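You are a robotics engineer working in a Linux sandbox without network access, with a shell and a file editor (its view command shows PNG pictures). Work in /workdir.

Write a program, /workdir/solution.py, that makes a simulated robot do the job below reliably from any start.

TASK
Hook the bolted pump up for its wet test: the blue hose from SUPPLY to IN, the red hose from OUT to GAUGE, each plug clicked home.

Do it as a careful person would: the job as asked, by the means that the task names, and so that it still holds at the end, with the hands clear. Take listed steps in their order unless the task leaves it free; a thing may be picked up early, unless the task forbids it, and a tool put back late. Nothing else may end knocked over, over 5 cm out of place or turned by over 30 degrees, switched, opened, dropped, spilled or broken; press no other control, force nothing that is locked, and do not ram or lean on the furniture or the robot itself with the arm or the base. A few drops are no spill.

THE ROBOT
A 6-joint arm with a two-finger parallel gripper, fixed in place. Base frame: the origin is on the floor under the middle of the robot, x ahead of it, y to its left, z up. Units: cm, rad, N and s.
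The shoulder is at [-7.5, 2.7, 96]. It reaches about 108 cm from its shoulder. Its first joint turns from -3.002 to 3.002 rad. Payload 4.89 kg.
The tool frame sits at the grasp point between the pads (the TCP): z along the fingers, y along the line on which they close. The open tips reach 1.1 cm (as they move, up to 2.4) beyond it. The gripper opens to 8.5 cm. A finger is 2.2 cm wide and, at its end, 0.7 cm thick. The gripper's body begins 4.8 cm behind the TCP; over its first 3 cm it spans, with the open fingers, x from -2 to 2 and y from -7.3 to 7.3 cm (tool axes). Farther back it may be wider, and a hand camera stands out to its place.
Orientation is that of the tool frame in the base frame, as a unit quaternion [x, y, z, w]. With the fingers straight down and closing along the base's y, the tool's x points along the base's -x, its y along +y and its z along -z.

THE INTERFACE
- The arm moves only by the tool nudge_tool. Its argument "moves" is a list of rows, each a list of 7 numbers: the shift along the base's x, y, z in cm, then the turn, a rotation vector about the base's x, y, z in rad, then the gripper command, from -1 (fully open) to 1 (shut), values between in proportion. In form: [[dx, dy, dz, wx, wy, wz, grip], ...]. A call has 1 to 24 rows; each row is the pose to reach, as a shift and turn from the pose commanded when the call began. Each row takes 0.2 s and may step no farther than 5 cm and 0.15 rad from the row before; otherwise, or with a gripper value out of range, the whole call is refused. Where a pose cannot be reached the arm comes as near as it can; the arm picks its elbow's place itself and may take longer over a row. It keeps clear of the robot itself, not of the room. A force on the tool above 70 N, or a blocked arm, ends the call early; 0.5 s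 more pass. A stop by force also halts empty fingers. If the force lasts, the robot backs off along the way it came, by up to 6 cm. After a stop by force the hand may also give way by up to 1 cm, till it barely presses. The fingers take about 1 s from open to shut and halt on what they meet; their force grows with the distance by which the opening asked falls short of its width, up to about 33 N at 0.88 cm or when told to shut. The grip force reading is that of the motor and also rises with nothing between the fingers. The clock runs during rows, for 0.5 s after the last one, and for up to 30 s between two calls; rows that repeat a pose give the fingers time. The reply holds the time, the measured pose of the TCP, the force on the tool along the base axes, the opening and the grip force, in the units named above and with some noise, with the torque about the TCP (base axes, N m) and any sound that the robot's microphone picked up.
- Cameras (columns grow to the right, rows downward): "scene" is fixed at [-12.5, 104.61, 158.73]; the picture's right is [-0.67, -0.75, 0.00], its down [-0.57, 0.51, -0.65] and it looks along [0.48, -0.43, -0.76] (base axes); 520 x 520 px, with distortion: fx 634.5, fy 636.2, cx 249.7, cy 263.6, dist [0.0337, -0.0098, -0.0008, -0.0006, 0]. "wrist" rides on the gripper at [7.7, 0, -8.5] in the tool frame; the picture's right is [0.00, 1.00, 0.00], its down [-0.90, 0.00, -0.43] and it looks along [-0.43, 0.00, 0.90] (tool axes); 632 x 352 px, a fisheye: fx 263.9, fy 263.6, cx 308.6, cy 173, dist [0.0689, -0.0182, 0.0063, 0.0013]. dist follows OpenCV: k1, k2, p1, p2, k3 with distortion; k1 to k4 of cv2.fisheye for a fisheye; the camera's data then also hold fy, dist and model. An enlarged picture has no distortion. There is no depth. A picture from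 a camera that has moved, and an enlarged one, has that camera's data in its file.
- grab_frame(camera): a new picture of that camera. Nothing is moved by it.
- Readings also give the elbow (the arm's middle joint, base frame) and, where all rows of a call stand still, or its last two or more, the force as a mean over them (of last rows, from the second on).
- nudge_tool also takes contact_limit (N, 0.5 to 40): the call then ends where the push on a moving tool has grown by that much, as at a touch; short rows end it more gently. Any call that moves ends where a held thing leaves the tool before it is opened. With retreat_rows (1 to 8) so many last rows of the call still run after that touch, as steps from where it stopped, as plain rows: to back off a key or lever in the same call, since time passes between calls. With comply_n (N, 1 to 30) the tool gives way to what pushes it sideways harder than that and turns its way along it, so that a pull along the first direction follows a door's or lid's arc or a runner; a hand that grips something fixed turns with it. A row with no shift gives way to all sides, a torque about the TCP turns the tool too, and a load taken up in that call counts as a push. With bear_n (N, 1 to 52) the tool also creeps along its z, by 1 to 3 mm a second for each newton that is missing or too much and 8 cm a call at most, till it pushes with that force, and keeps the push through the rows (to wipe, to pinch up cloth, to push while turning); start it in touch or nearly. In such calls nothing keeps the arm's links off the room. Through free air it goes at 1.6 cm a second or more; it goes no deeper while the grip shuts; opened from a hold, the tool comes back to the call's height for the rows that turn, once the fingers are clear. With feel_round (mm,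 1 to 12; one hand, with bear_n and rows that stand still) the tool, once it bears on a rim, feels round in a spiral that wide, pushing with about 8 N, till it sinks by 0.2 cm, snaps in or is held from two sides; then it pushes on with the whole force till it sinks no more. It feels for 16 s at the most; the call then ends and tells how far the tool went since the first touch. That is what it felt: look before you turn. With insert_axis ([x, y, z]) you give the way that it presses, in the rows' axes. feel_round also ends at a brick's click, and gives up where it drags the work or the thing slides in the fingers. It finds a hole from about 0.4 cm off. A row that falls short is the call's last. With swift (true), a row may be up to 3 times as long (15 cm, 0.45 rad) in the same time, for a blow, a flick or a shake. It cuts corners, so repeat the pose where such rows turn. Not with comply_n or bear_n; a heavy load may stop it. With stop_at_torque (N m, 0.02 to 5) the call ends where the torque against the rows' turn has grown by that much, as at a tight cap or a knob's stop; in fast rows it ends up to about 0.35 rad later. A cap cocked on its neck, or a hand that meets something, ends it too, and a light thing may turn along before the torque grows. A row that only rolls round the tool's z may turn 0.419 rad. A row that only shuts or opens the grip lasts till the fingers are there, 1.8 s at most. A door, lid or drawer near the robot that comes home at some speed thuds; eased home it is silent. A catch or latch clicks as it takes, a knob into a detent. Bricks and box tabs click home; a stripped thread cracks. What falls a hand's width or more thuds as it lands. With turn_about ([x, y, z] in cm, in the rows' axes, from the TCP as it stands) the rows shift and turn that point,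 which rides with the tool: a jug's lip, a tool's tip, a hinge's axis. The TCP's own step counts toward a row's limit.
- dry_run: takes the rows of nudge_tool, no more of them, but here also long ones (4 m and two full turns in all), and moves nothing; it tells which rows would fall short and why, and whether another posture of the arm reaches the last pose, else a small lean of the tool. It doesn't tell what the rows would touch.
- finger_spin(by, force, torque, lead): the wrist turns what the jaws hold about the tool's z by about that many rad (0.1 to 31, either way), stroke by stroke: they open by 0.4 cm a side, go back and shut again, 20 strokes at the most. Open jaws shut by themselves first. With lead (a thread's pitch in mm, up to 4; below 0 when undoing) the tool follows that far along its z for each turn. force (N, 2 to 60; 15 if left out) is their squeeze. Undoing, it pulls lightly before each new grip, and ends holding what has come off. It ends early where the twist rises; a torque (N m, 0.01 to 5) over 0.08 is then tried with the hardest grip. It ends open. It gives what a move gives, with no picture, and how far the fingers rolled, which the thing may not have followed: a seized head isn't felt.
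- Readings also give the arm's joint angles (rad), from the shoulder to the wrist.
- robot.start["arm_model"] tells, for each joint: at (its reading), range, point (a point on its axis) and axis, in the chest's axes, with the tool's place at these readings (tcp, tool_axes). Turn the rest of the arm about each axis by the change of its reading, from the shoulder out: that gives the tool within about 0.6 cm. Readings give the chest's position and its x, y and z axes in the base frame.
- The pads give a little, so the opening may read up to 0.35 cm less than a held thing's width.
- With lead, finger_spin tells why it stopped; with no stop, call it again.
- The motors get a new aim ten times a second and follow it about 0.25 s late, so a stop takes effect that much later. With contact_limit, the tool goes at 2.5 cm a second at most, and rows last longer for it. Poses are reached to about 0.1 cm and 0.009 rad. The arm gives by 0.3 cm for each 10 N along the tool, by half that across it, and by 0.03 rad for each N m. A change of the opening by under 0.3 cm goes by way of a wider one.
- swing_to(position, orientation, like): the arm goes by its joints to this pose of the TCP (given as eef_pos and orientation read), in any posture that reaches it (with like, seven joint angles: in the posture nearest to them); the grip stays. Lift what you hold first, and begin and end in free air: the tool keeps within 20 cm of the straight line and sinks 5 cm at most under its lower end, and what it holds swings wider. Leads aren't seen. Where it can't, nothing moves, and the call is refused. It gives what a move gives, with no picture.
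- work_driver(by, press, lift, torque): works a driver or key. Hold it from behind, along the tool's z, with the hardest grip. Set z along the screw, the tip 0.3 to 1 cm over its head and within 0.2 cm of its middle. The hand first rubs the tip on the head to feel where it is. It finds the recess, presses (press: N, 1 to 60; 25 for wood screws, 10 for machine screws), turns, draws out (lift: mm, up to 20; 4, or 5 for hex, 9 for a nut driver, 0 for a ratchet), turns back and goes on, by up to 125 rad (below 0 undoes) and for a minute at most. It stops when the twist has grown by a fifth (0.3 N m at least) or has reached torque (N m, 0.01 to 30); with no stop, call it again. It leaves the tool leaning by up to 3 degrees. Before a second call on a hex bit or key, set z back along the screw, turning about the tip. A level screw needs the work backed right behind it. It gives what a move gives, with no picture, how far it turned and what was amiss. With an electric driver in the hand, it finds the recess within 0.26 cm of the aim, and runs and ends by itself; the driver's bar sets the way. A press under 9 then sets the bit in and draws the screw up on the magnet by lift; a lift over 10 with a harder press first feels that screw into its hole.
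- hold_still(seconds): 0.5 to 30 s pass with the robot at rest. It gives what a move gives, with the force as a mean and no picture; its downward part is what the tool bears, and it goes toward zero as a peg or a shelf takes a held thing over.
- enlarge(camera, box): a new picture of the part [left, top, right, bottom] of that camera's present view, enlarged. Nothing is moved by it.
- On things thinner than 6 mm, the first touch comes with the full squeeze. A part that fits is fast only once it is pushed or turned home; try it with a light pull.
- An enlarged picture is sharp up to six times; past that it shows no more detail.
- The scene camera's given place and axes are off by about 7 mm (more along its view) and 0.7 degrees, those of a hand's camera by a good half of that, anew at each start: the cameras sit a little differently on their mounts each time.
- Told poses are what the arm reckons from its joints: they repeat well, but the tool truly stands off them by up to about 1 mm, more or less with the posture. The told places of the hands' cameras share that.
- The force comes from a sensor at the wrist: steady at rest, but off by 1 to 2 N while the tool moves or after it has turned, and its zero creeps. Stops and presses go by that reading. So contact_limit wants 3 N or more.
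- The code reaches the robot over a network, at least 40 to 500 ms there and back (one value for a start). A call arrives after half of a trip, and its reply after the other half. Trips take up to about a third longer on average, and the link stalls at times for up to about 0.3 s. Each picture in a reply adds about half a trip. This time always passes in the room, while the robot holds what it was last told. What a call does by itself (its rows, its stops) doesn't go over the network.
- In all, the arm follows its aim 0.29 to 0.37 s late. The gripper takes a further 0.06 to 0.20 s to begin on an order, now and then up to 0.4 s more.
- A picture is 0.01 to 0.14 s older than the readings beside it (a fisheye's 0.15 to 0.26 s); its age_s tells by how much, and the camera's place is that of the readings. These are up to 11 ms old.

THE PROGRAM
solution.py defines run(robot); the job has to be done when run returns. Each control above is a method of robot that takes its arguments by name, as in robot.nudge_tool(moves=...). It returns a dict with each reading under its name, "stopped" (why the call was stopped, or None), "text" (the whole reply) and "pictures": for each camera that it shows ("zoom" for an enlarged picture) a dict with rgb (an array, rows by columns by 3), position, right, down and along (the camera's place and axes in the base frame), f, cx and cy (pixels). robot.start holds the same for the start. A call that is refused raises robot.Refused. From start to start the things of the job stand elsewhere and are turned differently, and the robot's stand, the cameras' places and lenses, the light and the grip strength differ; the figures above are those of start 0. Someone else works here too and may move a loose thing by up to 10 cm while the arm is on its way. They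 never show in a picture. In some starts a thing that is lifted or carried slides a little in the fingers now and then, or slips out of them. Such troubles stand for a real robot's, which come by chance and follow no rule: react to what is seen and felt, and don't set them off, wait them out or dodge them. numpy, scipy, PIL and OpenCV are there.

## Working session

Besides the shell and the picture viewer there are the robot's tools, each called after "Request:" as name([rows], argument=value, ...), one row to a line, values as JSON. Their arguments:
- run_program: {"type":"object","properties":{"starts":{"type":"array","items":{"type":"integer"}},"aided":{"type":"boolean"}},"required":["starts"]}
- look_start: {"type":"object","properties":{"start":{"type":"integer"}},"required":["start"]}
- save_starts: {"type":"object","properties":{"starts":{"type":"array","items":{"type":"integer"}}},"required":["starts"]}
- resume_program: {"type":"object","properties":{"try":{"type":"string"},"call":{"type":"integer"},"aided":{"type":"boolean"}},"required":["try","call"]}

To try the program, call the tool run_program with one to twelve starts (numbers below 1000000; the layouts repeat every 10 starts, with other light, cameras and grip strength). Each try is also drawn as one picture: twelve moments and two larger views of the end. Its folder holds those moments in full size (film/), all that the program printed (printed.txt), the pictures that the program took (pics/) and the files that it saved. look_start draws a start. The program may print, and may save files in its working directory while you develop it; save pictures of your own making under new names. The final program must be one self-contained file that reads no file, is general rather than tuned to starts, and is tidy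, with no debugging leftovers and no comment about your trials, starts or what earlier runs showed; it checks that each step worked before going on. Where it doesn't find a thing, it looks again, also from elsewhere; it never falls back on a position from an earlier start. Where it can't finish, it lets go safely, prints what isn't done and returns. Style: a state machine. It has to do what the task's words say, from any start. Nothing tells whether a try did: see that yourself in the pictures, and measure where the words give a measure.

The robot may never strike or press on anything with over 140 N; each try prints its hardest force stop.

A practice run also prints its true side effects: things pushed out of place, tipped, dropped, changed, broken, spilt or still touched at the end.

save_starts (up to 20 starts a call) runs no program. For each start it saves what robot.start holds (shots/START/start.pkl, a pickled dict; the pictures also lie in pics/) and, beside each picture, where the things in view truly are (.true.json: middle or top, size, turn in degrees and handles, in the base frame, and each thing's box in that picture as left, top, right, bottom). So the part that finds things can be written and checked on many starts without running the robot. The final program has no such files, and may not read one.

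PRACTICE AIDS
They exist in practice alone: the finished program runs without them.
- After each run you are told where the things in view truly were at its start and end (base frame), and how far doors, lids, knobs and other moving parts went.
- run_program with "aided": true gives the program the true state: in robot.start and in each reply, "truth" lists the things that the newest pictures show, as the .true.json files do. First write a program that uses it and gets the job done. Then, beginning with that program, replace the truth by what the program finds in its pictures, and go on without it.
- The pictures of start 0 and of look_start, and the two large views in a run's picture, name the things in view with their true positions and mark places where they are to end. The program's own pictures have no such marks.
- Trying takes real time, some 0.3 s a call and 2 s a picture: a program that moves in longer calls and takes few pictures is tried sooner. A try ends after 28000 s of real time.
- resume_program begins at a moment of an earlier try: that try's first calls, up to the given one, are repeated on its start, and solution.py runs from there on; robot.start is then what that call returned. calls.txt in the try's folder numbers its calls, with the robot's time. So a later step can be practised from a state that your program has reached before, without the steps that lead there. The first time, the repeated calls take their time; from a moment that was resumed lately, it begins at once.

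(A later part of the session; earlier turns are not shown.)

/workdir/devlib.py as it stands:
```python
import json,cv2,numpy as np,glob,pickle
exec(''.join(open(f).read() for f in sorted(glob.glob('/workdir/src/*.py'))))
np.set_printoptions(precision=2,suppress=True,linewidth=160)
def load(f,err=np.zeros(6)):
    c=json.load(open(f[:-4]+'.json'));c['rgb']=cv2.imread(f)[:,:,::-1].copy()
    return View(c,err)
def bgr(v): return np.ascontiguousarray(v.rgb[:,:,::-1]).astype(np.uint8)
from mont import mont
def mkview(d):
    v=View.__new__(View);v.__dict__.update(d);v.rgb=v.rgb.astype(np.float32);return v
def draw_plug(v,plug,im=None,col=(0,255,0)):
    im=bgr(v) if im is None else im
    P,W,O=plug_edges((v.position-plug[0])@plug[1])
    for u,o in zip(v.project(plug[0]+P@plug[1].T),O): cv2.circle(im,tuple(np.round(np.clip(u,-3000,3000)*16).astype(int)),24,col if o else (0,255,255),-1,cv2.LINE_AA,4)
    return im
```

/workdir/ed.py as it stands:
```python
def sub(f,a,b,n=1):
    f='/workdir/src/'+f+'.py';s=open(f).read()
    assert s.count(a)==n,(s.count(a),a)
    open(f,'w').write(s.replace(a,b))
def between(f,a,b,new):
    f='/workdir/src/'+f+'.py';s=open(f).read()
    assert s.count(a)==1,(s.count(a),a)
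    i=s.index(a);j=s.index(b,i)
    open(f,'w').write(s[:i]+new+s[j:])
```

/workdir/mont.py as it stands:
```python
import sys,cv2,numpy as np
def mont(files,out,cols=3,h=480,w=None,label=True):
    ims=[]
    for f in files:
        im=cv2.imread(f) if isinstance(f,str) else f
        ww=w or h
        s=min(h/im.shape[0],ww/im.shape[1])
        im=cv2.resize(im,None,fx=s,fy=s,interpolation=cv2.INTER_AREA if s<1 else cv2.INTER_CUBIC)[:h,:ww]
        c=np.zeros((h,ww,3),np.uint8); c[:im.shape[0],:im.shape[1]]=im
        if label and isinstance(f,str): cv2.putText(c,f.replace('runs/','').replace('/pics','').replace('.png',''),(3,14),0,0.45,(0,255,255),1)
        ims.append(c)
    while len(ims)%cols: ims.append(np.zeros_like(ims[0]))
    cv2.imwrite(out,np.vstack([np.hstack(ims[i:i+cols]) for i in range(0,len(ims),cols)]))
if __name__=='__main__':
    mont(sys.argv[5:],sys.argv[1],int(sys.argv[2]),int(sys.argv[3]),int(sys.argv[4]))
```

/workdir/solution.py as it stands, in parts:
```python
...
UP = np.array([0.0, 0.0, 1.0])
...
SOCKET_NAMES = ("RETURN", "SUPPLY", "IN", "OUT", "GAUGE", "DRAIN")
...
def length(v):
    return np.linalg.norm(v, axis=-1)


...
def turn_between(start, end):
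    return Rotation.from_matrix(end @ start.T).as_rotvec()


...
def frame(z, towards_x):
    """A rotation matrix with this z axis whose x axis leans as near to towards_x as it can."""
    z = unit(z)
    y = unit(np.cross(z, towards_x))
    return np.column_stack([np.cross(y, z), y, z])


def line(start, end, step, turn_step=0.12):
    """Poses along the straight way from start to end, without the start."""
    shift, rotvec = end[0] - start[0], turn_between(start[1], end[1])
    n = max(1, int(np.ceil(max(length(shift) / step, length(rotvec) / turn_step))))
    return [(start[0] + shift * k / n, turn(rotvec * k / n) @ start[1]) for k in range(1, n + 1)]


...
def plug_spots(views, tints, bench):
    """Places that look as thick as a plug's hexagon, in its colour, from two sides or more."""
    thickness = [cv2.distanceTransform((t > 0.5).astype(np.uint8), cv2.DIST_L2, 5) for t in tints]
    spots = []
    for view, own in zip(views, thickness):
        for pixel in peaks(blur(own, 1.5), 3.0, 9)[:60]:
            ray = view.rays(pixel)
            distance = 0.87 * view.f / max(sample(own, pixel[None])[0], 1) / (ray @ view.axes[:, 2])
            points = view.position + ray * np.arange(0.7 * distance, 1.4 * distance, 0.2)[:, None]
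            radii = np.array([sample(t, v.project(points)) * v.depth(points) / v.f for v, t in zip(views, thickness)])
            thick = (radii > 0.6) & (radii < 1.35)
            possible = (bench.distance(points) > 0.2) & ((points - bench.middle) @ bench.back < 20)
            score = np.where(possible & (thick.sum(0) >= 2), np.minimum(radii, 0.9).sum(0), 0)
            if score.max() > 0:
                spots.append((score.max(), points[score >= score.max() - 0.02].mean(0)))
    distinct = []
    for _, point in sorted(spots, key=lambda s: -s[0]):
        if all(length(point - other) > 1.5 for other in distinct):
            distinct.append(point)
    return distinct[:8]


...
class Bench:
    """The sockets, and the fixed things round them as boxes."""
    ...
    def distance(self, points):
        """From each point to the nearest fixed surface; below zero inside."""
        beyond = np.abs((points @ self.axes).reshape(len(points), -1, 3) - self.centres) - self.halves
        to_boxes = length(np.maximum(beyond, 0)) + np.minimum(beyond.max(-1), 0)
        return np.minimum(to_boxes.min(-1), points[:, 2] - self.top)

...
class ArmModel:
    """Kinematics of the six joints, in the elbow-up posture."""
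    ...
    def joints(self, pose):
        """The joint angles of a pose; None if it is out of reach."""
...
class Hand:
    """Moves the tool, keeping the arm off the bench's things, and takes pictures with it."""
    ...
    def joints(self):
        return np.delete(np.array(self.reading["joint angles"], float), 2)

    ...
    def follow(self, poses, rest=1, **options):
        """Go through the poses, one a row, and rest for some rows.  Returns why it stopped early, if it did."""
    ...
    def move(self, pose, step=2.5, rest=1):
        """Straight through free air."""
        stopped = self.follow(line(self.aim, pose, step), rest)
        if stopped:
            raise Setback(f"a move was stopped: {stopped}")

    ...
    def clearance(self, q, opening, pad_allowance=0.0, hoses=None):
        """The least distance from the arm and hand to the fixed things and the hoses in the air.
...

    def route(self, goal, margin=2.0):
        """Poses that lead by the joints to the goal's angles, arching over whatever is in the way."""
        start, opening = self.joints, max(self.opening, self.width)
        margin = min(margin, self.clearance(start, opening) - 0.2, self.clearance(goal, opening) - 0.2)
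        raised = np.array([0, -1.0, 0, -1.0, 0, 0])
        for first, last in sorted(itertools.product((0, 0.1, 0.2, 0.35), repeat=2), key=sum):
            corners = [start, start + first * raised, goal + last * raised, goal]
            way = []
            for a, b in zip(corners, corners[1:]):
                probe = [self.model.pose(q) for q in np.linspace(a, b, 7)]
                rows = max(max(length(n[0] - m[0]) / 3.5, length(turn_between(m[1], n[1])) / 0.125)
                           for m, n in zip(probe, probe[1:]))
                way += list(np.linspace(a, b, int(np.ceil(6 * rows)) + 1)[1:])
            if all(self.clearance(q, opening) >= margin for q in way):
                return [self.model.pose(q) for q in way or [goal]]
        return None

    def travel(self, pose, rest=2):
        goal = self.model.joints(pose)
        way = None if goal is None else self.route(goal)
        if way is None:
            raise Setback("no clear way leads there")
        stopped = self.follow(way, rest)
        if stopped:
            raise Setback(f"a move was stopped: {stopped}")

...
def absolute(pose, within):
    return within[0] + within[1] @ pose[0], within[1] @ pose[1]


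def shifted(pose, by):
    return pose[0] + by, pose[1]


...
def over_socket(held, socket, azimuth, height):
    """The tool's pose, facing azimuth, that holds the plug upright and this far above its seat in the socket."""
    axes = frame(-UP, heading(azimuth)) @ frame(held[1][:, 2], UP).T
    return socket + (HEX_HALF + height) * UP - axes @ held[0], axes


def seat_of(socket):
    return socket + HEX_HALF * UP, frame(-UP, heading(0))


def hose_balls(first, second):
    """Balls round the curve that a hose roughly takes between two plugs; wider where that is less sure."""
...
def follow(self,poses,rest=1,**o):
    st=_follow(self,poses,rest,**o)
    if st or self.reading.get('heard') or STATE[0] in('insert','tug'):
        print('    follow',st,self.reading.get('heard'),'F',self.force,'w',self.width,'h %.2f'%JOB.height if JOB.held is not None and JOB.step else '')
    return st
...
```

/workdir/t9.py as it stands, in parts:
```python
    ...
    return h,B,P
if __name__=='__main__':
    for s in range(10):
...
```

```bash
cd /workdir && head -30 runs/008_start0/printed.txt; sed -n 45,75p runs/008_start0/calls.txt | cut -c1-220
```

```text
[  0.0] survey ('blue', 'SUPPLY')
[ 13.6] calibrate ('blue', 'SUPPLY')
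    mount [-0.55  0.02  0.21] [-0.05 -0.18 -0.05] [41.07 39.8  84.67] [41.03 47.27 84.83] [41.02 64.09 84.83] [41.04 77.85 84.78] [41.04 94.66 84.84] [ 40.98 101.8   85.22]
[ 61.2] find ('blue', 'SUPPLY')
    find#0 2 [23.01 57.57 74.57][ 0.03  1.   -0.01] [31.03 57.26 74.68][0.03 1.   0.01]
[ 71.1] inspect ('blue', 'SUPPLY')
    fit#1 [23.01 57.59 74.85] [ 0.04  1.   -0.01] d [0.   0.02 0.28] shares [1.   0.98]
    plan cost 0.11 lean 55 bite 0.85 tool [ 0.03  0.56 -0.83] az 60 1.0 None cpu 4.1
[ 81.0] grip ('blue', 'SUPPLY')
    fit#2 [23.02 57.6  74.79] [ 0.04  1.   -0.  ] d [ 0.    0.   -0.06] shares [0.71 0.96 0.6 ]
    held [0.05 0.   2.25] [ 0.82 -0.    0.58] w 1.81
[ 99.6] carry ('blue', 'SUPPLY')
[109.6] align ('blue', 'SUPPLY')
    fit#3 [41.04 47.27 88.35] [-0.03 -0.06 -1.  ] d [-0.05 -0.03  0.  ] shares [0.93]
    fit#4 [41.08 47.25 88.3 ] [-0.    0.01 -1.  ] d [ 0.   -0.01  0.01] shares [0.87]
    held [0.07 0.02 2.19] [ 0.85 -0.    0.53] w 1.81
[113.9] insert ('blue', 'SUPPLY')
    follow None None F [-0.5  5.3 -0.8] w 1.81 h 1.66
    follow None None F [-2.6 -1.5  3.5] w 1.81 h 0.74
    follow None snap F [-2.24 -1.33 11.53] w 1.81 h 0.00
[122.7] tug ('blue', 'SUPPLY')
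    follow None None F [-0.34  0.46  0.41] w 1.81 h 0.01
    follow None None F [ -0.72  -1.22 -11.01] w 1.81 h 0.01
    follow None None F [-2.1 -2.6 -6.7] w 1.81 h 0.02
[128.2] release ('blue', 'SUPPLY')
[132.7] find ('blue', 'IN')
    find#5 2 [41.08 47.39 86.17][-0.03 -0.03 -1.  ] [38.15 54.44 76.77][ 0.21 -0.23 -0.95]
[140.1] inspect ('blue', 'IN')
    fit#6 [38.18 54.47 76.66] [ 0.21 -0.21 -0.96] d [ 0.03  0.03 -0.1 ] shares [1.   0.98]
    plan cost 0.88 lean 45 bite 1.10 tool [ 0.79  0.15 -0.6 ] az -10 -1.0 None cpu 4.0
45 94.6 s nudge_tool
46 97.5 s nudge_tool
47 99.6 s nudge_tool
48 101.2 s nudge_tool
49 106.8 s nudge_tool
50 109.6 s nudge_tool
51 111.3 s nudge_tool
52 111.7 s enlarge
53 113.9 s nudge_tool
54 114.3 s enlarge
55 116.2 s nudge_tool
56 119.7 s nudge_tool
57 122.7 s nudge_tool
58 124.5 s nudge_tool
59 126.5 s nudge_tool
60 128.2 s nudge_tool
61 130.6 s nudge_tool
62 132.7 s nudge_tool
63 135.3 s nudge_tool
64 135.8 s enlarge
65 140.1 s nudge_tool
66 140.5 s enlarge
67 149.9 s nudge_tool
68 150.4 s enlarge
69 156.6 s nudge_tool
70 158.7 s nudge_tool
71 159.1 s enlarge
72 163.1 s nudge_tool
73 165.1 s nudge_tool
74 168.3 s nudge_tool
75 168.8 s enlarge
```

View /workdir/runs/008_start0/film.png

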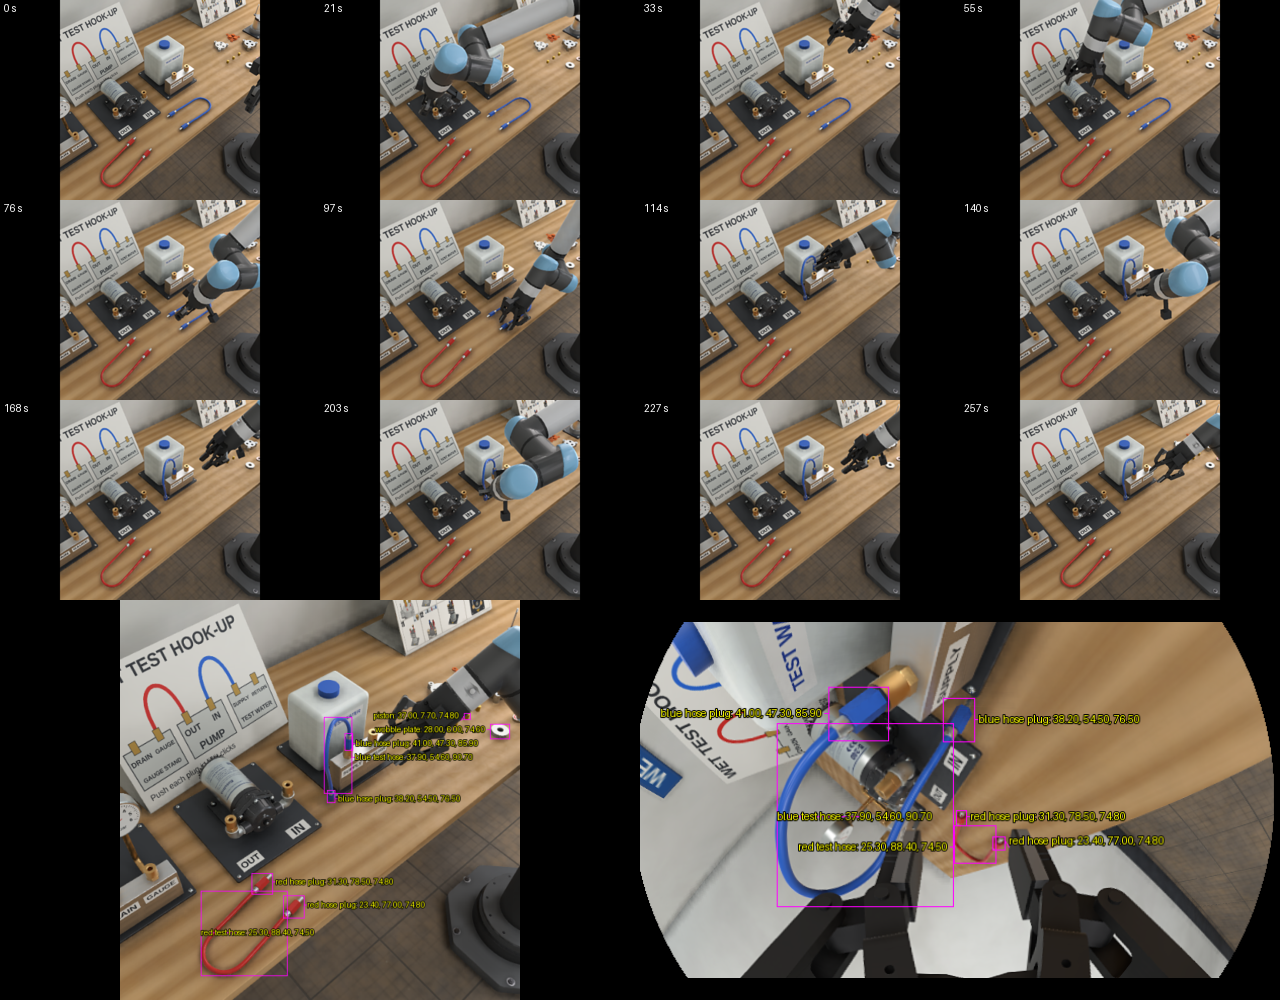

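```bash
cd /workdir && python - <<'EOF'
from ed import *
between('f_hand','    def route(self','    def travel(','''    def leg(self, start, end):
        """Joint angles from start to end, a row's length apart and without the start."""
        probe = [self.model.pose(q) for q in np.linspace(start, end, 7)]
        rows = max(max(length(b[0] - a[0]) / 3.5, length(turn_between(a[1], b[1])) / 0.125)
                   for a, b in zip(probe, probe[1:]))
        return list(np.linspace(start, end, int(np.ceil(6 * rows - 1e-6)) + 1)[1:])

    def route(self, goal, margin=2.0):
        """Poses that lead by the joints to the goal's angles, over or in front of whatever is in the way."""
        start, opening = self.joints, max(self.opening, self.width)
        margin = min(margin, self.clearance(start, opening) - 0.2, self.clearance(goal, opening) - 0.2)

        def is_clear(a, b):
            return all(self.clearance(q, opening) >= margin for q in self.leg(a, b))

        def exits(q):
            pose = self.model.pose(q)
            ways = [-pose[1][:, 2], UP] + ([-self.bench.back, UP - self.bench.back] if self.bench else [])
            aside = [self.model.joints(shifted(pose, by * way)) for way in ways for by in (6, 12, 20)]
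            raised = [q - by * np.array([0, 1, 0, 1, 0, 0]) for by in (0.2, 0.35, 0.5)]
            return [q] + [e for e in aside + raised if e is not None and np.abs(e - q).max() < 1.5 and is_clear(q, e)]

        detours = [(start, goal)] if is_clear(start, goal) else itertools.product(exits(start), exits(goal))
        for first, last in sorted(detours, key=lambda d: length(np.diff([start, *d, goal], axis=0)).sum()):
            if is_clear(first, last):
                way = self.leg(start, first) + self.leg(first, last) + self.leg(last, goal)
                return [self.model.pose(q) for q in way or [goal]]
        return None

''')
sub('d_plugs',"possible = (bench.distance(points) > 0.2) & ((points - bench.middle) @ bench.back < 20)",
"possible = ((bench.distance(points) > 0.2) & (points[:, 2] < bench.top + 15)\n                        & ((points - bench.middle) @ bench.back < 20))")
EOF
cat src/*.py dev.py > solution.py
```

```text
(no output)
```

Request:
run_program(starts=[0])

```text
start 0: the program ran to its end; ended at 736 s after 292 calls; force stops 0; side effects: none; picture: runs/009_start0/film.png
truly, at the start (base frame, cm): blue test hose middle [26.5, 46.8, 74.5]; blue hose plug middle [23.0, 57.8, 74.8], turned 7.0 degrees; blue hose plug middle [31.0, 57.5, 74.8], turned 8.0 degrees; red test hose middle [25.3, 88.4, 74.5]; red hose plug middle [23.4, 77.0, 74.8], turned 21.0 degrees; red hose plug middle [31.3, 78.5, 74.8], turned 21.0 degrees
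truly, at the end (base frame, cm): blue test hose middle [41.7, 55.8, 96.3]; blue hose plug middle [41.0, 47.3, 85.9], turned 57.0 degrees; blue hose plug middle [41.0, 64.1, 86.0], turned -6.0 degrees; red test hose middle [41.4, 86.3, 96.3]; red hose plug middle [41.0, 94.7, 85.9], turned -174.0 degrees; red hose plug middle [41.0, 77.9, 85.9], turned -140.0 degrees; wobble plate middle [28.0, 6.0, 74.6], turned -90.0 degrees
55
[630.6] insert ('red', 'GAUGE')
    follow None None F [-0.1 -0.4 -0.6] w 1.55 h 1.69
    follow None None F [-0.4  0.6  5.4] w 1.55 h 0.89
    follow None None F [-0.04  0.18 13.84] w 1.55 h 0.40
    follow None None F [ 0.18 -0.14 16.58] w 1.55 h 0.33
    follow None snap F [-0.35  1.4  15.75] w 1.55 h -0.03
[643.2] tug ('red', 'GAUGE')
    follow None None F [0.23 1.24 1.01] w 1.55 h -0.03
    follow None None F [-1.16  2.83 -3.98] w 1.55 h -0.03
    follow None None F [-2.5  1.6 -1.4] w 1.55 h -0.03
TUG: the plug gave way to a pull of 5.0 N
[649.2] recover ('red', 'GAUGE')
[653.2] find ('red', 'GAUGE')
    find#38 2 [41.13 77.8  86.16][-0.06 -0.01 -1.  ] [41.04 94.54 86.08][-0.06 -0.   -1.  ]
[658.8] inspect ('red', 'GAUGE')
    fit#39 [41.02 94.63 85.86] [-0.01  0.02 -1.  ] d [-0.02  0.09 -0.22] shares [0.68 0.7 ]
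    plan cost 0.07 lean 50 bite 1.10 tool [ 0.7   0.31 -0.65] az 20 -1.0 None cpu 2.6
[673.8] grip ('red', 'GAUGE')
    fit#40 [41.03 94.62 86.09] [-0.01  0.02 -1.  ] d [ 0.01 -0.01  0.23] shares [0.74 0.79 0.8 ]
    held [0.1  0.   2.03] [0.77 0.   0.64] w 1.76
[688.2] carry ('red', 'GAUGE')
    follow None pop F [-0.1  0.2 -0.2] w 1.76 h 2.99
[692.5] align ('red', 'GAUGE')
    fit#41 [41.04 94.66 88.36] [-0.02 -0.   -1.  ] d [ 0.03 -0.02  0.04] shares [0.81]
    held [ 0.06 -0.02  2.01] [0.77 0.01 0.63] w 1.76
[694.2] insert ('red', 'GAUGE')
    follow None None F [-0.2  0.1  0.3] w 1.76 h 1.63
    follow None None F [-0.2 -0.6  5. ] w 1.76 h 0.90
    follow None None F [ 0.32 -0.93 13.6 ] w 1.76 h 0.39
    follow None snap F [ 0.59 -0.2  13.21] w 1.76 h -0.01
[705.0] tug ('red', 'GAUGE')
    follow None None F [0.62 0.04 1.08] w 1.76 h -0.02
    follow None None F [-0.64 -0.5  -7.39] w 1.72 h -0.01
    follow None None F [ 0.8  2.  -3. ] w 1.72 h -0.02
[710.7] release ('red', 'GAUGE')
[715.0] verify None
    fit#42 [41.12 94.71 85.86] [ 0.   -0.01 -1.  ] d [ 0.08  0.04 -0.27] shares [0.8]
    fit#43 [41.12 94.69 85.89] [-0.03  0.   -1.  ] d [ 0.08  0.02 -0.24] shares [0.74]
    fit#44 [41.06 94.7  85.93] [-0.02 -0.03 -1.  ] d [ 0.03  0.03 -0.2 ] shares [0.8]
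    fit#45 [41.17 77.91 86.05] [-0.02 -0.01 -1.  ] d [ 0.13  0.06 -0.02] shares [0.73]
    fit#46 [41.08 64.16 86.16] [ 0.01 -0.01 -1.  ] d [0.07 0.07 0.03] shares [0.93]
    fit#47 [41.1  47.27 86.11] [ 0.01  0.   -1.  ] d [ 0.07 -0.   -0.01] shares [0.98]
blue plug in SUPPLY: clicked home
blue plug in IN: clicked home
red plug in OUT: clicked home
red plug in GAUGE: clicked home
```

```bash
cd /workdir && sed -n 25,400p runs/009_start0/printed.txt | cut -c1-170
```

```text
    held [-0.09  0.07  2.21] [0.79 0.   0.61] w 1.81
[146.3] insert ('blue', 'SUPPLY')
    follow None None F [-1.   5.5 -0.4] w 1.81 h 1.72
    follow None None F [-2.1 -0.9  2.7] w 1.81 h 0.76
    follow None snap F [-3.64 -0.02 11.68] w 1.81 h 0.01
[154.9] tug ('blue', 'SUPPLY')
    follow None None F [-2.25  2.69 -0.25] w 1.81 h 0.01
    follow None None F [-1.62  2.39 -8.74] w 1.81 h 0.01
    follow None None F [-2.4  1.5 -0.2] w 1.81 h 0.02
[160.4] release ('blue', 'SUPPLY')
[164.7] find ('blue', 'IN')
    find#8 2 [41.14 47.35 86.15][-0.03 -0.01 -1.  ]
    find#9 3 [41.13 47.34 86.14][-0.04  0.01 -1.  ]
    find#10 2 [38.25 54.42 76.82][ 0.25 -0.18 -0.95] [41.51 47.39 85.71][-0.52  0.05 -0.85]
[185.5] inspect ('blue', 'IN')
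    fit#11 [38.27 54.31 76.65] [ 0.25 -0.19 -0.95] d [ 0.02 -0.11 -0.17] shares [1.   0.87]
    plan cost 1.05 lean 45 bite 1.10 tool [ 0.77  0.25 -0.59] az -10 -1.0 None cpu 2.2
[201.8] grip ('blue', 'IN')
    fit#12 [38.27 54.33 76.66] [ 0.25 -0.19 -0.95] d [-0.01  0.01  0.01] shares [0.97 0.87 0.96]
    held [0.08 0.   2.01] [0.71 0.   0.7 ] w 1.81
[215.8] carry ('blue', 'IN')
[222.4] align ('blue', 'IN')
    fit#13 [41.13 64.06 88.3 ] [-0.03  0.   -1.  ] d [ 0.1  -0.   -0.02] shares [0.79]
    held [0.03 0.02 2.09] [0.73 0.   0.68] w 1.81
[224.0] insert ('blue', 'IN')
    follow None None F [ 1.  -2.   2.1] w 1.81 h 1.71
    follow None None F [ 0.3 -1.   5.6] w 1.81 h 0.88
    follow None None F [-1.05 -2.65 16.33] w 1.81 h 0.33
    follow None snap F [-0.36 -2.61 15.59] w 1.81 h -0.01
[234.8] tug ('blue', 'IN')
    follow None None F [1.   0.15 0.86] w 1.81 h -0.01
    follow None None F [ -1.36   0.64 -11.22] w 1.81 h 0.05
    follow None None F [-2.5 -1.4 -3.2] w 1.81 h 0.09
[240.6] release ('blue', 'IN')
[244.7] find ('red', 'OUT')
    find#14 2 [23.47 77.14 74.67][ 0.19 -0.98 -0.03] [31.31 78.68 74.77][ 0.2  -0.98 -0.01]
[253.6] inspect ('red', 'OUT')
    fit#15 [31.23 78.66 74.77] [ 0.2  -0.98  0.  ] d [-0.07 -0.03  0.  ] shares [1.   0.98]
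    plan cost 0.80 lean 75 bite 0.85 tool [ 0.06 -0.26 -0.96] az 40 1.0 None cpu 1.6
[264.1] grip ('red', 'OUT')
    fit#16 [31.22 78.65 74.79] [ 0.2  -0.98  0.  ] d [-0.01 -0.01  0.01] shares [1.   0.98 0.96]
    held [0.22 0.   1.94] [0.97 0.   0.26] w 1.81
[276.8] carry ('red', 'OUT')
[285.5] align ('red', 'OUT')
    fit#17 [41.31 78.21 88.22] [ 0.14  0.09 -0.99] d [ 0.29  0.32 -0.07] shares [0.62]
    fit#18 [41.95 78.67 88.34] [-0.21 -0.17 -0.96] d [0.91 0.82 0.08] shares [0.63]
    fit#19 [40.2  77.05 87.75] [-0.33 -0.27 -0.91] d [-0.88 -0.82 -0.52] shares [0.79]
    follow stopped in row 3: the arm was blocked (forearm on something outside); the commanded pose is now the measured one None F [ 7.  -2.7 11.9] w 1.55 h 2.11
ALIGN: a move was stopped: stopped in row 3: the arm was blocked (forearm on something outside); the commanded pose is now the measured one
[295.3] recover ('red', 'OUT')
[299.6] find ('red', 'OUT')
    find#20 2 [32.62 83.4  75.42][-0.38 -0.86 -0.35] [40.95 77.15 85.75][-0.23 -0.97  0.11]
[308.9] inspect ('red', 'OUT')
    fit#21 [40.94 77.08 85.7 ] [-0.24 -0.96  0.11] d [-0.01 -0.07 -0.05] shares [0.86 0.98]
    plan cost 2.78 lean 75 bite 1.10 tool [ 0.61 -0.37 -0.7 ] az 40 1.0 None cpu 47.3
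[341.8] grip ('red', 'OUT')
    fit#22 [40.94 77.09 85.65] [-0.24 -0.97  0.11] d [-0.    0.01 -0.05] shares [0.84 0.98 0.86]
GRIP: the fingers hold no plug: they are 2.44 cm apart
[380.4] recover ('red', 'OUT')
[385.5] find ('red', 'OUT')
    find#23 2 [32.65 83.53 75.2 ][-0.34 -0.86 -0.38] [40.89 77.11 85.64][-0.19 -0.98  0.1 ]
[392.9] inspect ('red', 'OUT')
    fit#24 [32.53 83.47 75.32] [-0.34 -0.87 -0.36] d [-0.11 -0.06  0.12] shares [1.   0.68]
    plan cost 1.13 lean 90 bite 0.60 tool [ 0.3   0.26 -0.92] az None None [21.72 69.74 76.63] cpu 34.0
[421.6] grip ('red', 'OUT')
    fit#25 [32.51 83.47 75.33] [-0.35 -0.86 -0.37] d [-0.02  0.    0.01] shares [1.   0.95 1.  ]
    held [0.03 0.   1.81] [ 1.  0. -0.] w 1.76
[451.1] relay ('red', 'OUT')
    follow None thud F [-0.8  2.8 -4. ] w 1.76 h -9.25
    follow None thud F [ 0.  -0.5  2.1] w 1.76 h -11.14
[463.9] find ('red', 'OUT')
    find#26 2 [30.44 85.9  74.71][ 0.99 -0.16 -0.02] [22.52 70.16 74.73][ 0.65 -0.76  0.  ]
[470.9] inspect ('red', 'OUT')
    fit#27 [30.46 85.88 74.78] [ 0.99 -0.16  0.  ] d [ 0.02 -0.03  0.06] shares [0.98 1.  ]
    plan cost 0.38 lean 55 bite 0.85 tool [ 0.57 -0.09 -0.82] az 40 1.0 None cpu 4.2
[481.1] grip ('red', 'OUT')
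    fit#28 [30.45 85.85 74.82] [ 0.99 -0.16 -0.01] d [-0.01 -0.02  0.05] shares [0.98 1.   0.98]
    held [0.06 0.   2.23] [0.82 0.   0.58] w 1.81
[496.1] carry ('red', 'OUT')
[505.7] align ('red', 'OUT')
    fit#29 [41.04 77.86 88.21] [ 0.01 -0.02 -1.  ] d [0.02 0.05 0.  ] shares [0.81]
    held [0.03 0.02 2.27] [ 0.82 -0.02  0.57] w 1.81
[507.3] insert ('red', 'OUT')
    follow None None F [ 6.5 -3.   9.5] w 1.81 h 1.63
    follow None None F [-0.3  0.3  3.6] w 1.81 h 0.78
    follow None None F [-0.17 -0.69 15.51] w 1.81 h 0.40
    follow None snap F [-1.12 -1.59 14.61] w 1.81 h 0.06
[518.1] tug ('red', 'OUT')
    follow None None F [-1.02  2.52  0.23] w 1.81 h 0.06
    follow None None F [-0.96 -0.36 -8.54] w 1.81 h 0.03
    follow None None F [ 0.4  1.3 -3. ] w 1.81 h 0.04
[523.8] release ('red', 'OUT')
[528.0] find ('red', 'GAUGE')
    find#30 2 [41.05 77.9  86.09][-0.04  0.01 -1.  ] [36.91 84.16 76.71][ 0.2  -0.21 -0.96]
[534.3] inspect ('red', 'GAUGE')
    fit#31 [36.9  84.15 76.65] [ 0.2  -0.21 -0.96] d [-0.01 -0.01 -0.05] shares [1.   0.98]
    plan cost 0.37 lean 50 bite 1.10 tool [ 0.7   0.37 -0.61] az 20 -1.0 None cpu 2.4
[546.5] grip ('red', 'GAUGE')
    fit#32 [36.9  84.15 76.65] [ 0.2  -0.21 -0.96] d [-0.  0. -0.] shares [1.   0.98 0.77]
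    held [0.07 0.   2.01] [0.77 0.   0.64] w 1.76
[559.2] carry ('red', 'GAUGE')
[565.9] align ('red', 'GAUGE')
    fit#33 [41.05 94.69 88.33] [-0.04 -0.01 -1.  ] d [0.06 0.03 0.06] shares [0.78]
    held [-0.02  0.    2.03] [0.79 0.01 0.61] w 1.76
[567.5] insert ('red', 'GAUGE')
    follow None None F [ 1.3 -1.   1. ] w 1.76 h 1.72
    follow None None F [-0.1  0.2  4.7] w 1.76 h 0.92
    follow None None F [ 0.21 -0.68 14.26] w 1.76 h 0.42
    follow None snap F [ 0.8   0.12 12.74] w 1.76 h 0.02
[578.2] tug ('red', 'GAUGE')
    follow None None F [1.92 3.89 1.17] w 1.76 h 0.03
    follow None None F [ 1.92  4.51 -3.02] w 1.76 h 0.02
    follow None None F [1.8 3.5 1.1] w 1.76 h 0.03
TUG: the plug gave way to a pull of 4.2 N
[583.8] recover ('red', 'GAUGE')
[588.4] find ('red', 'GAUGE')
    find#34 2 [40.87 94.7  86.04][ 0. -0. -1.] [41.07 77.91 86.1 ][-0.03 -0.01 -1.  ]
[597.1] inspect ('red', 'GAUGE')
    fit#35 [40.97 94.66 86.08] [ 0.02  0.   -1.  ] d [ 0.1  -0.04  0.04] shares [0.77 0.79]
    plan cost 0.07 lean 55 bite 1.10 tool [ 0.65  0.51 -0.56] az 40 -1.0 None cpu 2.5
[610.7] grip ('red', 'GAUGE')
    fit#36 [40.96 94.67 86.08] [ 0.03 -0.   -1.  ] d [-0.01  0.   -0.  ] shares [0.74 0.74 1.  ]
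    held [0.08 0.   1.99] [0.82 0.   0.57] w 1.55
[624.7] carry ('red', 'GAUGE')
    follow None pop F [-0.2  0.  -0.7] w 1.55 h 3.06
[629.0] align ('red', 'GAUGE')
    fit#37 [40.96 94.67 88.33] [ 0.02 -0.03 -1.  ] d [-0.08  0.03  0.02] shares [0.87]
    held [0.09 0.08 1.95] [ 0.82 -0.03  0.57] w 1.55
[630.6] insert ('red', 'GAUGE')
    follow None None F [-0.1 -0.4 -0.6] w 1.55 h 1.69
    follow None None F [-0.4  0.6  5.4] w 1.55 h 0.89
    follow None None F [-0.04  0.18 13.84] w 1.55 h 0.40
    follow None None F [ 0.18 -0.14 16.58] w 1.55 h 0.33
    follow None snap F [-0.35  1.4  15.75] w 1.55 h -0.03
[643.2] tug ('red', 'GAUGE')
    follow None None F [0.23 1.24 1.01] w 1.55 h -0.03
    follow None None F [-1.16  2.83 -3.98] w 1.55 h -0.03
    follow None None F [-2.5  1.6 -1.4] w 1.55 h -0.03
TUG: the plug gave way to a pull of 5.0 N
[649.2] recover ('red', 'GAUGE')
[653.2] find ('red', 'GAUGE')
    find#38 2 [41.13 77.8  86.16][-0.06 -0.01 -1.  ] [41.04 94.54 86.08][-0.06 -0.   -1.  ]
[658.8] inspect ('red', 'GAUGE')
    fit#39 [41.02 94.63 85.86] [-0.01  0.02 -1.  ] d [-0.02  0.09 -0.22] shares [0.68 0.7 ]
    plan cost 0.07 lean 50 bite 1.10 tool [ 0.7   0.31 -0.65] az 20 -1.0 None cpu 2.6
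[673.8] grip ('red', 'GAUGE')
    fit#40 [41.03 94.62 86.09] [-0.01  0.02 -1.  ] d [ 0.01 -0.01  0.23] shares [0.74 0.79 0.8 ]
    held [0.1  0.   2.03] [0.77 0.   0.64] w 1.76
[688.2] carry ('red', 'GAUGE')
    follow None pop F [-0.1  0.2 -0.2] w 1.76 h 2.99
[692.5] align ('red', 'GAUGE')
    fit#41 [41.04 94.66 88.36] [-0.02 -0.   -1.  ] d [ 0.03 -0.02  0.04] shares [0.81]
    held [ 0.06 -0.02  2.01] [0.77 0.01 0.63] w 1.76
[694.2] insert ('red', 'GAUGE')
    follow None None F [-0.2  0.1  0.3] w 1.76 h 1.63
    follow None None F [-0.2 -0.6  5. ] w 1.76 h 0.90
    follow None None F [ 0.32 -0.93 13.6 ] w 1.76 h 0.39
    follow None snap F [ 0.59 -0.2  13.21] w 1.76 h -0.01
[705.0] tug ('red', 'GAUGE')
    follow None None F [0.62 0.04 1.08] w 1.76 h -0.02
    follow None None F [-0.64 -0.5  -7.39] w 1.72 h -0.01
    follow None None F [ 0.8  2.  -3. ] w 1.72 h -0.02
[710.7] release ('red', 'GAUGE')
[715.0] verify None
    fit#42 [41.12 94.71 85.86] [ 0.   -0.01 -1.  ] d [ 0.08  0.04 -0.27] shares [0.8]
    fit#43 [41.12 94.69 85.89] [-0.03  0.   -1.  ] d [ 0.08  0.02 -0.24] shares [0.74]
    fit#44 [41.06 94.7  85.93] [-0.02 -0.03 -1.  ] d [ 0.03  0.03 -0.2 ] shares [0.8]
    fit#45 [41.17 77.91 86.05] [-0.02 -0.01 -1.  ] d [ 0.13  0.06 -0.02] shares [0.73]
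    fit#46 [41.08 64.16 86.16] [ 0.01 -0.01 -1.  ] d [0.07 0.07 0.03] shares [0.93]
    fit#47 [41.1  47.27 86.11] [ 0.01  0.   -1.  ] d [ 0.07 -0.   -0.01] shares [0.98]
blue plug in SUPPLY: clicked home
blue plug in IN: clicked home
red plug in OUT: clicked home
red plug in GAUGE: clicked home
```

View /workdir/runs/009_start0/film.png

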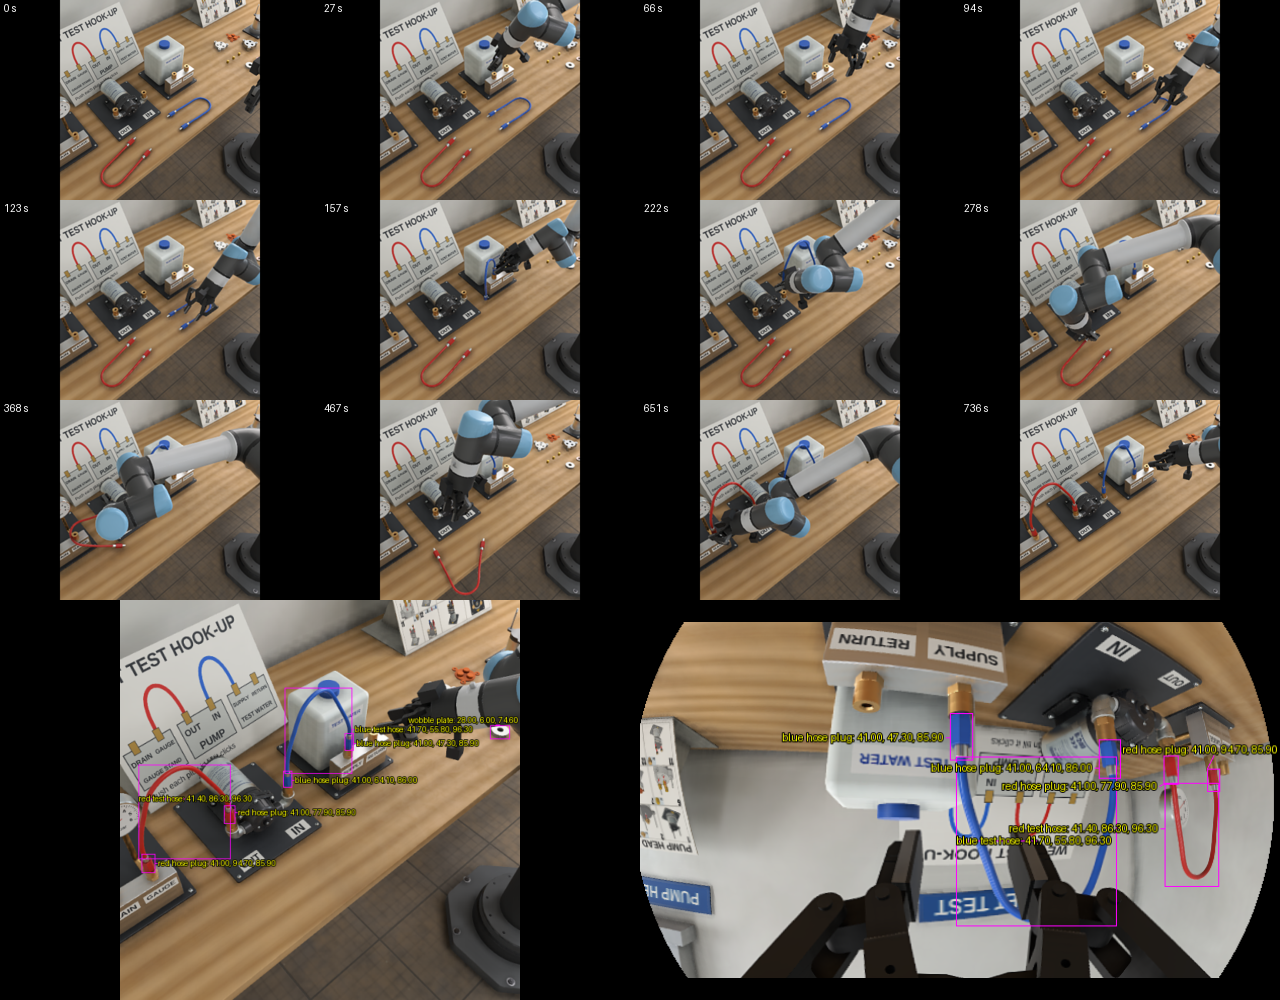

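```bash
cd /workdir && sed -n 1,25p runs/009_start0/printed.txt | cut -c1-170; cat > show.py <<'EOF'
from devlib import *
import sys
def logof(r):
    return pickle.load(open(glob.glob(f'/workdir/runs/{int(r):03d}_*/log.pkl')[0],'rb'))
if __name__=='__main__':
    ims=[]
    for a in sys.argv[1:]:
        r,ks=a.split(':');S,e,L=logof(r)
        for k in ks.split(','):
            E=L[int(k)]
            for d in E[1]:
                v=mkview(d);im=bgr(v)
                if E[0]=='fit': draw_plug(v,E[3],im,(255,0,255));draw_plug(v,E[4],im)
                else:
                    for p in E[3]: draw_plug(v,p,im)
                cv2.putText(im,f'{r}:{k}',(5,20),0,.7,(255,255,255),2);ims.append(im)
    mont(ims,'v/m.png',min(len(ims),3 if len(ims) in(3,5,6,9) else 4),480,480)
EOF
python show.py 9:17,18,19,42,39,22
```

```text
[  0.0] survey ('blue', 'SUPPLY')
[ 13.5] calibrate ('blue', 'SUPPLY')
    mount [-0.55 -0.    0.21] [-0.09 -0.19 -0.05] [41.1  39.7  84.72] [41.03 47.28 84.82] [41.01 64.08 84.83] [41.04 77.85 84.77] [41.04 94.67 84.83] [ 40.98 102.17  84.8
[ 60.6] find ('blue', 'SUPPLY')
    find#0 2 [23.02 57.57 74.59][ 0.03  1.   -0.  ] [31.03 57.26 74.68][0.03 1.   0.02]
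[ 70.0] inspect ('blue', 'SUPPLY')
    fit#1 [23.02 57.6  74.82] [ 0.04  1.   -0.01] d [0.01 0.03 0.23] shares [1.   0.96]
    plan cost 0.11 lean 50 bite 0.85 tool [ 0.03  0.64 -0.77] az 60 1.0 None cpu 2.5
[ 79.2] grip ('blue', 'SUPPLY')
    fit#2 [23.09 57.61 74.73] [0.04 1.   0.  ] d [ 0.06  0.01 -0.09] shares [1.   0.42 0.9 ]
GRIP: the plug no longer shows where it was seen
[ 88.9] recover ('blue', 'SUPPLY')
[ 93.8] find ('blue', 'SUPPLY')
    find#3 2 [23.01 57.52 74.64][ 0.04  1.   -0.03] [31.   57.22 74.76][0.03 1.   0.  ]
[105.8] inspect ('blue', 'SUPPLY')
    fit#4 [23.04 57.63 74.76] [ 0.04  1.   -0.01] d [0.03 0.11 0.12] shares [1.   0.96]
    plan cost 0.11 lean 50 bite 0.85 tool [ 0.03  0.64 -0.77] az 60 1.0 None cpu 2.6
[115.0] grip ('blue', 'SUPPLY')
    fit#5 [23.05 57.63 74.75] [ 0.04  1.   -0.  ] d [ 0.01  0.   -0.01] shares [1.   0.94 0.62]
    held [-0.08  0.    2.29] [ 0.77 -0.    0.64] w 1.81
[132.2] carry ('blue', 'SUPPLY')
[142.1] align ('blue', 'SUPPLY')
    fit#6 [40.96 47.24 88.39] [-0.02 -0.04 -1.  ] d [-0.08 -0.05  0.06] shares [0.87]
    fit#7 [41.03 47.37 88.33] [ 0.  0. -1.] d [-0.01  0.04  0.  ] shares [0.83]
    held [-0.09  0.07  2.21] [0.79 0.   0.61] w 1.81
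```

View /workdir/v/m.png

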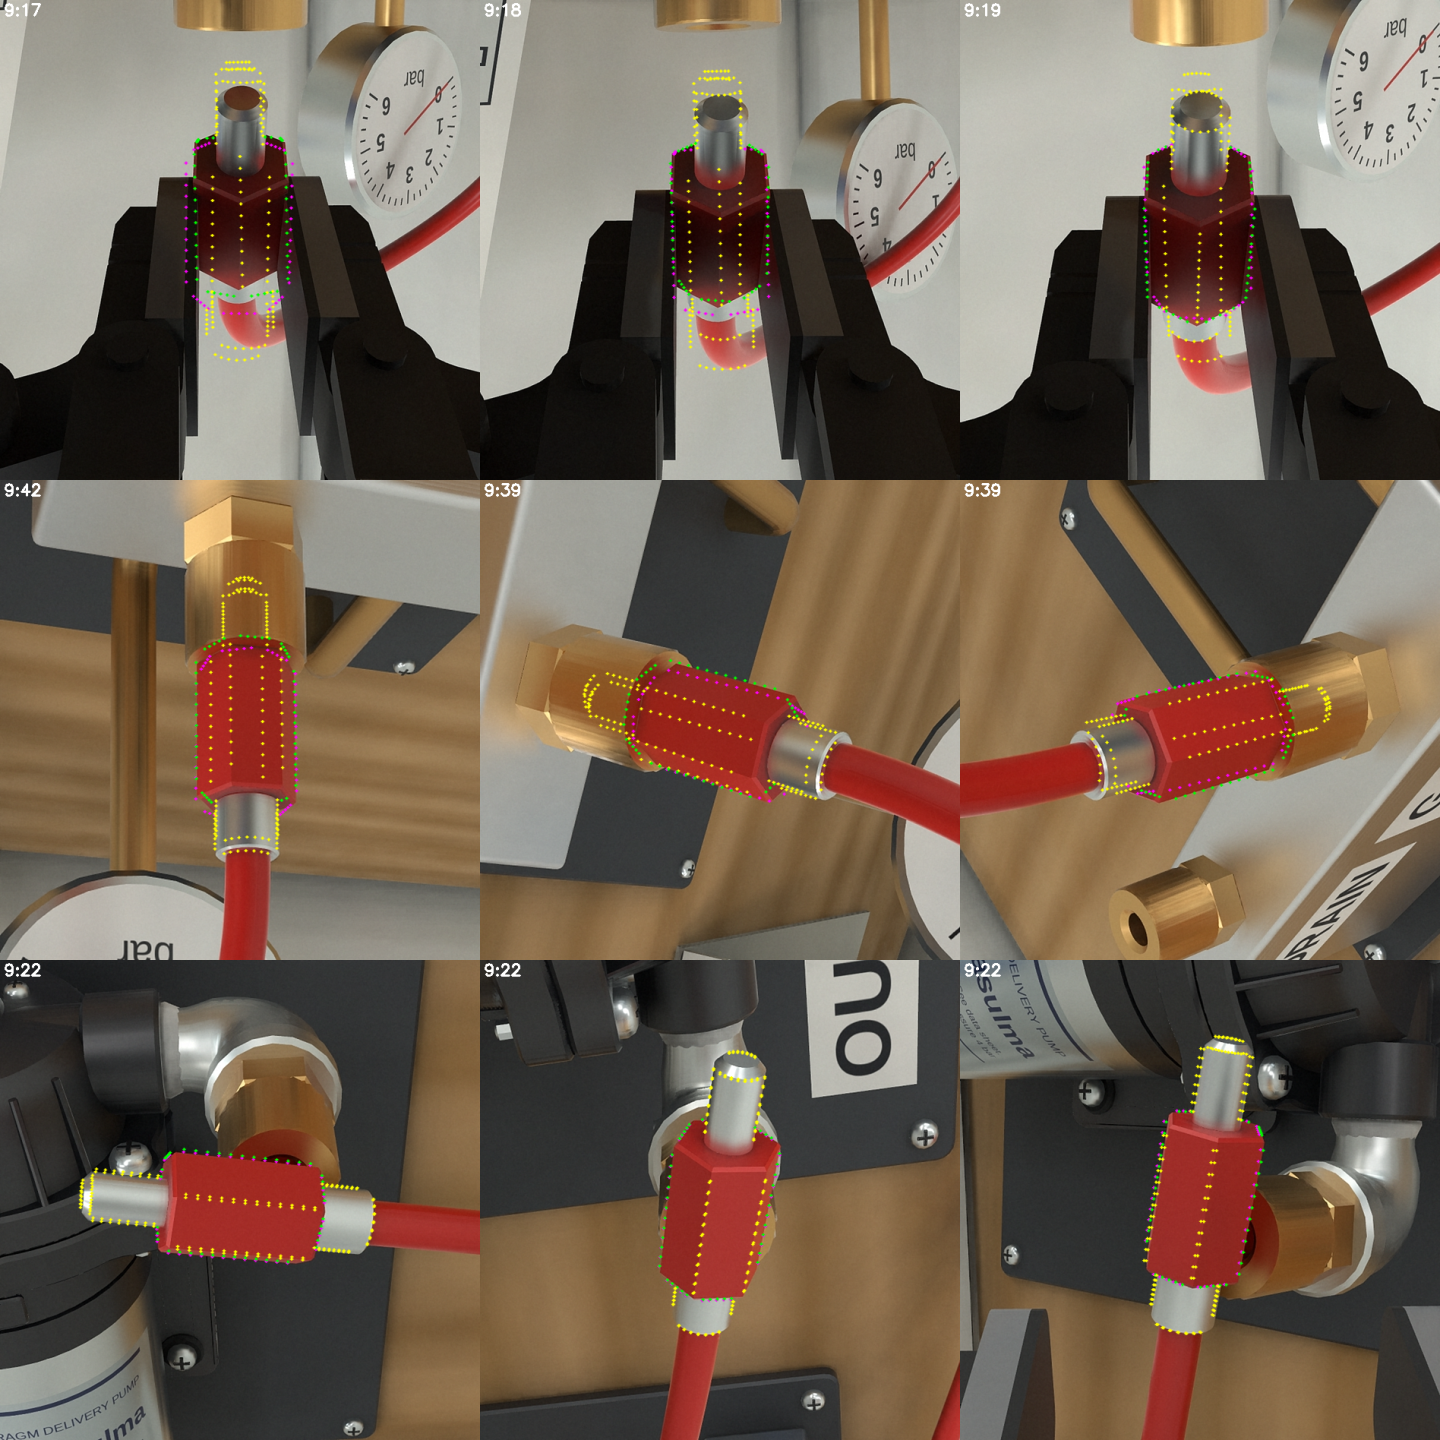

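```bash
cd /workdir && awk '$2>268 && $2<292' runs/009_start0/calls.txt; cat > e6.py <<'EOF'
np.set_printoptions(precision=2,suppress=True,linewidth=200)
def run(robot):
    st=dict(robot.start);print(st.keys())
    import pickle
    h=Hand.__new__(Hand);h.robot=robot;h.reading=st;h.aim=h.pose;h.opening=0;h.hoses={};h.mount_error=np.zeros(6)
    h.model=ArmModel(st)
    h.bench=B=Bench({n:np.array([41,64.1+d,84.85]) for n,d in zip(SOCKET_NAMES,(-24.4,-16.8,0,13.77,30.6,38.2))})
    h.hoses={'blue':hose_balls(seat_of(B.sockets['SUPPLY']),seat_of(B.sockets['IN']))}
    held=(np.array([.22,0,1.94]),frame([.966,0,.259],UP))
    h.move(shifted(h.aim,4*UP),1.5,0)
    way=h.route(h.model.joints(shifted(over_socket(held,B.sockets['OUT'],np.radians(40),6),-10*B.back)))
    way+=line(way[-1],over_socket(held,B.sockets['OUT'],np.radians(40),3),1.5)
    for k in range(0,len(way),3):
        h.follow(way[k:k+3],0);print(k,absolute(held,h.pose)[0],absolute(held,h.pose)[1][:,2],h.width,h.force,h.reading['ft_torque'])
        robot.enlarge(camera='scene',box=[0,220,300,520])
EOF
cat src/*.py e6.py > solution.py
```

```text
119 269.1 s nudge_tool
120 269.5 s enlarge
121 271.6 s nudge_tool
122 274.5 s nudge_tool
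123 276.8 s nudge_tool
124 278.5 s nudge_tool
125 282.8 s nudge_tool
126 285.5 s nudge_tool
127 287.1 s nudge_tool
128 287.6 s enlarge
129 289.9 s nudge_tool
130 290.3 s enlarge
```

Request:
resume_program(try="009_start0", call=123)

```text
start 0: the program ran to its end; ended at 297 s after 17 calls; force stops 0; side effects: wt red b is still touched; picture: runs/010_start0/film.png
truly, at the start (base frame, cm): blue test hose middle [26.5, 46.8, 74.5]; blue hose plug middle [23.0, 57.8, 74.8], turned 7.0 degrees; blue hose plug middle [31.0, 57.5, 74.8], turned 8.0 degrees; red test hose middle [25.3, 88.4, 74.5]; red hose plug middle [23.4, 77.0, 74.8], turned 21.0 degrees; red hose plug middle [31.3, 78.5, 74.8], turned 21.0 degrees
truly, at the end (base frame, cm): blue test hose middle [41.7, 55.8, 96.3]; blue hose plug middle [41.0, 47.3, 85.9], turned 57.0 degrees; red test hose middle [43.0, 88.3, 90.0]; red hose plug middle [37.4, 87.1, 76.3], turned -170.0 degrees; red hose plug middle [41.1, 77.9, 88.7], turned -105.0 degrees; hook-up chart middle [72.8, 66.6, 87.3], turned -84.0 degrees
dict_keys(['stopped', 'text', 'time_s', 'eef_pos', 'orientation', 'force', 'mean force', 'ft_torque', 'gripper_width', 'gripper_force', 'joint angles', 'elbow', "joints allow a turn about the tool's z of", 'chest position', 'chest axes', 'pictures', 'arm_model'])
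0 [33.3  83.05 77.39] [ 0.1  -0.97 -0.21] 1.81 [ 1.1 -0.3  2. ] [0.02, 0.21, 0.0]
3 [34.42 85.97 78.39] [ 0.03 -0.89 -0.45] 1.55 [ 1.8 -0.3  4.5] [-0.13, 0.48, 0.05]
6 [34.44 86.62 81.13] [-0.01 -0.72 -0.7 ] 1.55 [ 3.6 -0.3  6.4] [-0.38, 0.9, 0.19]
9 [33.58 84.62 85.34] [-0.02 -0.45 -0.89] 1.55 [ 4.4 -0.8  8.7] [-0.69, 1.18, 0.36]
12 [31.75 80.03 90.35] [-0.01 -0.12 -0.99] 1.55 [ 5.9 -1.1 10.7] [-1.02, 1.45, 0.58]
15 [33.86 77.84 91.2 ] [-0.  0. -1.] 1.55 [ 5.7 -1.8 11.6] [-1.14, 1.5, 0.66]
18 [38.17 77.91 89.92] [-0.  0. -1.] 1.55 [ 5.8 -2.  11.2] [-1.09, 1.45, 0.68]
21 [41.   77.84 89.07] [-0. -0. -1.] 1.55 [ 5.7 -2.2 11.8] [-1.13, 1.52, 0.69]
```

```bash
cd /workdir && python mont.py v/m.png 4 400 400 $(ls runs/010_start0/pics/*zoom*.png | tail -8)
```

```text
(no output)
```

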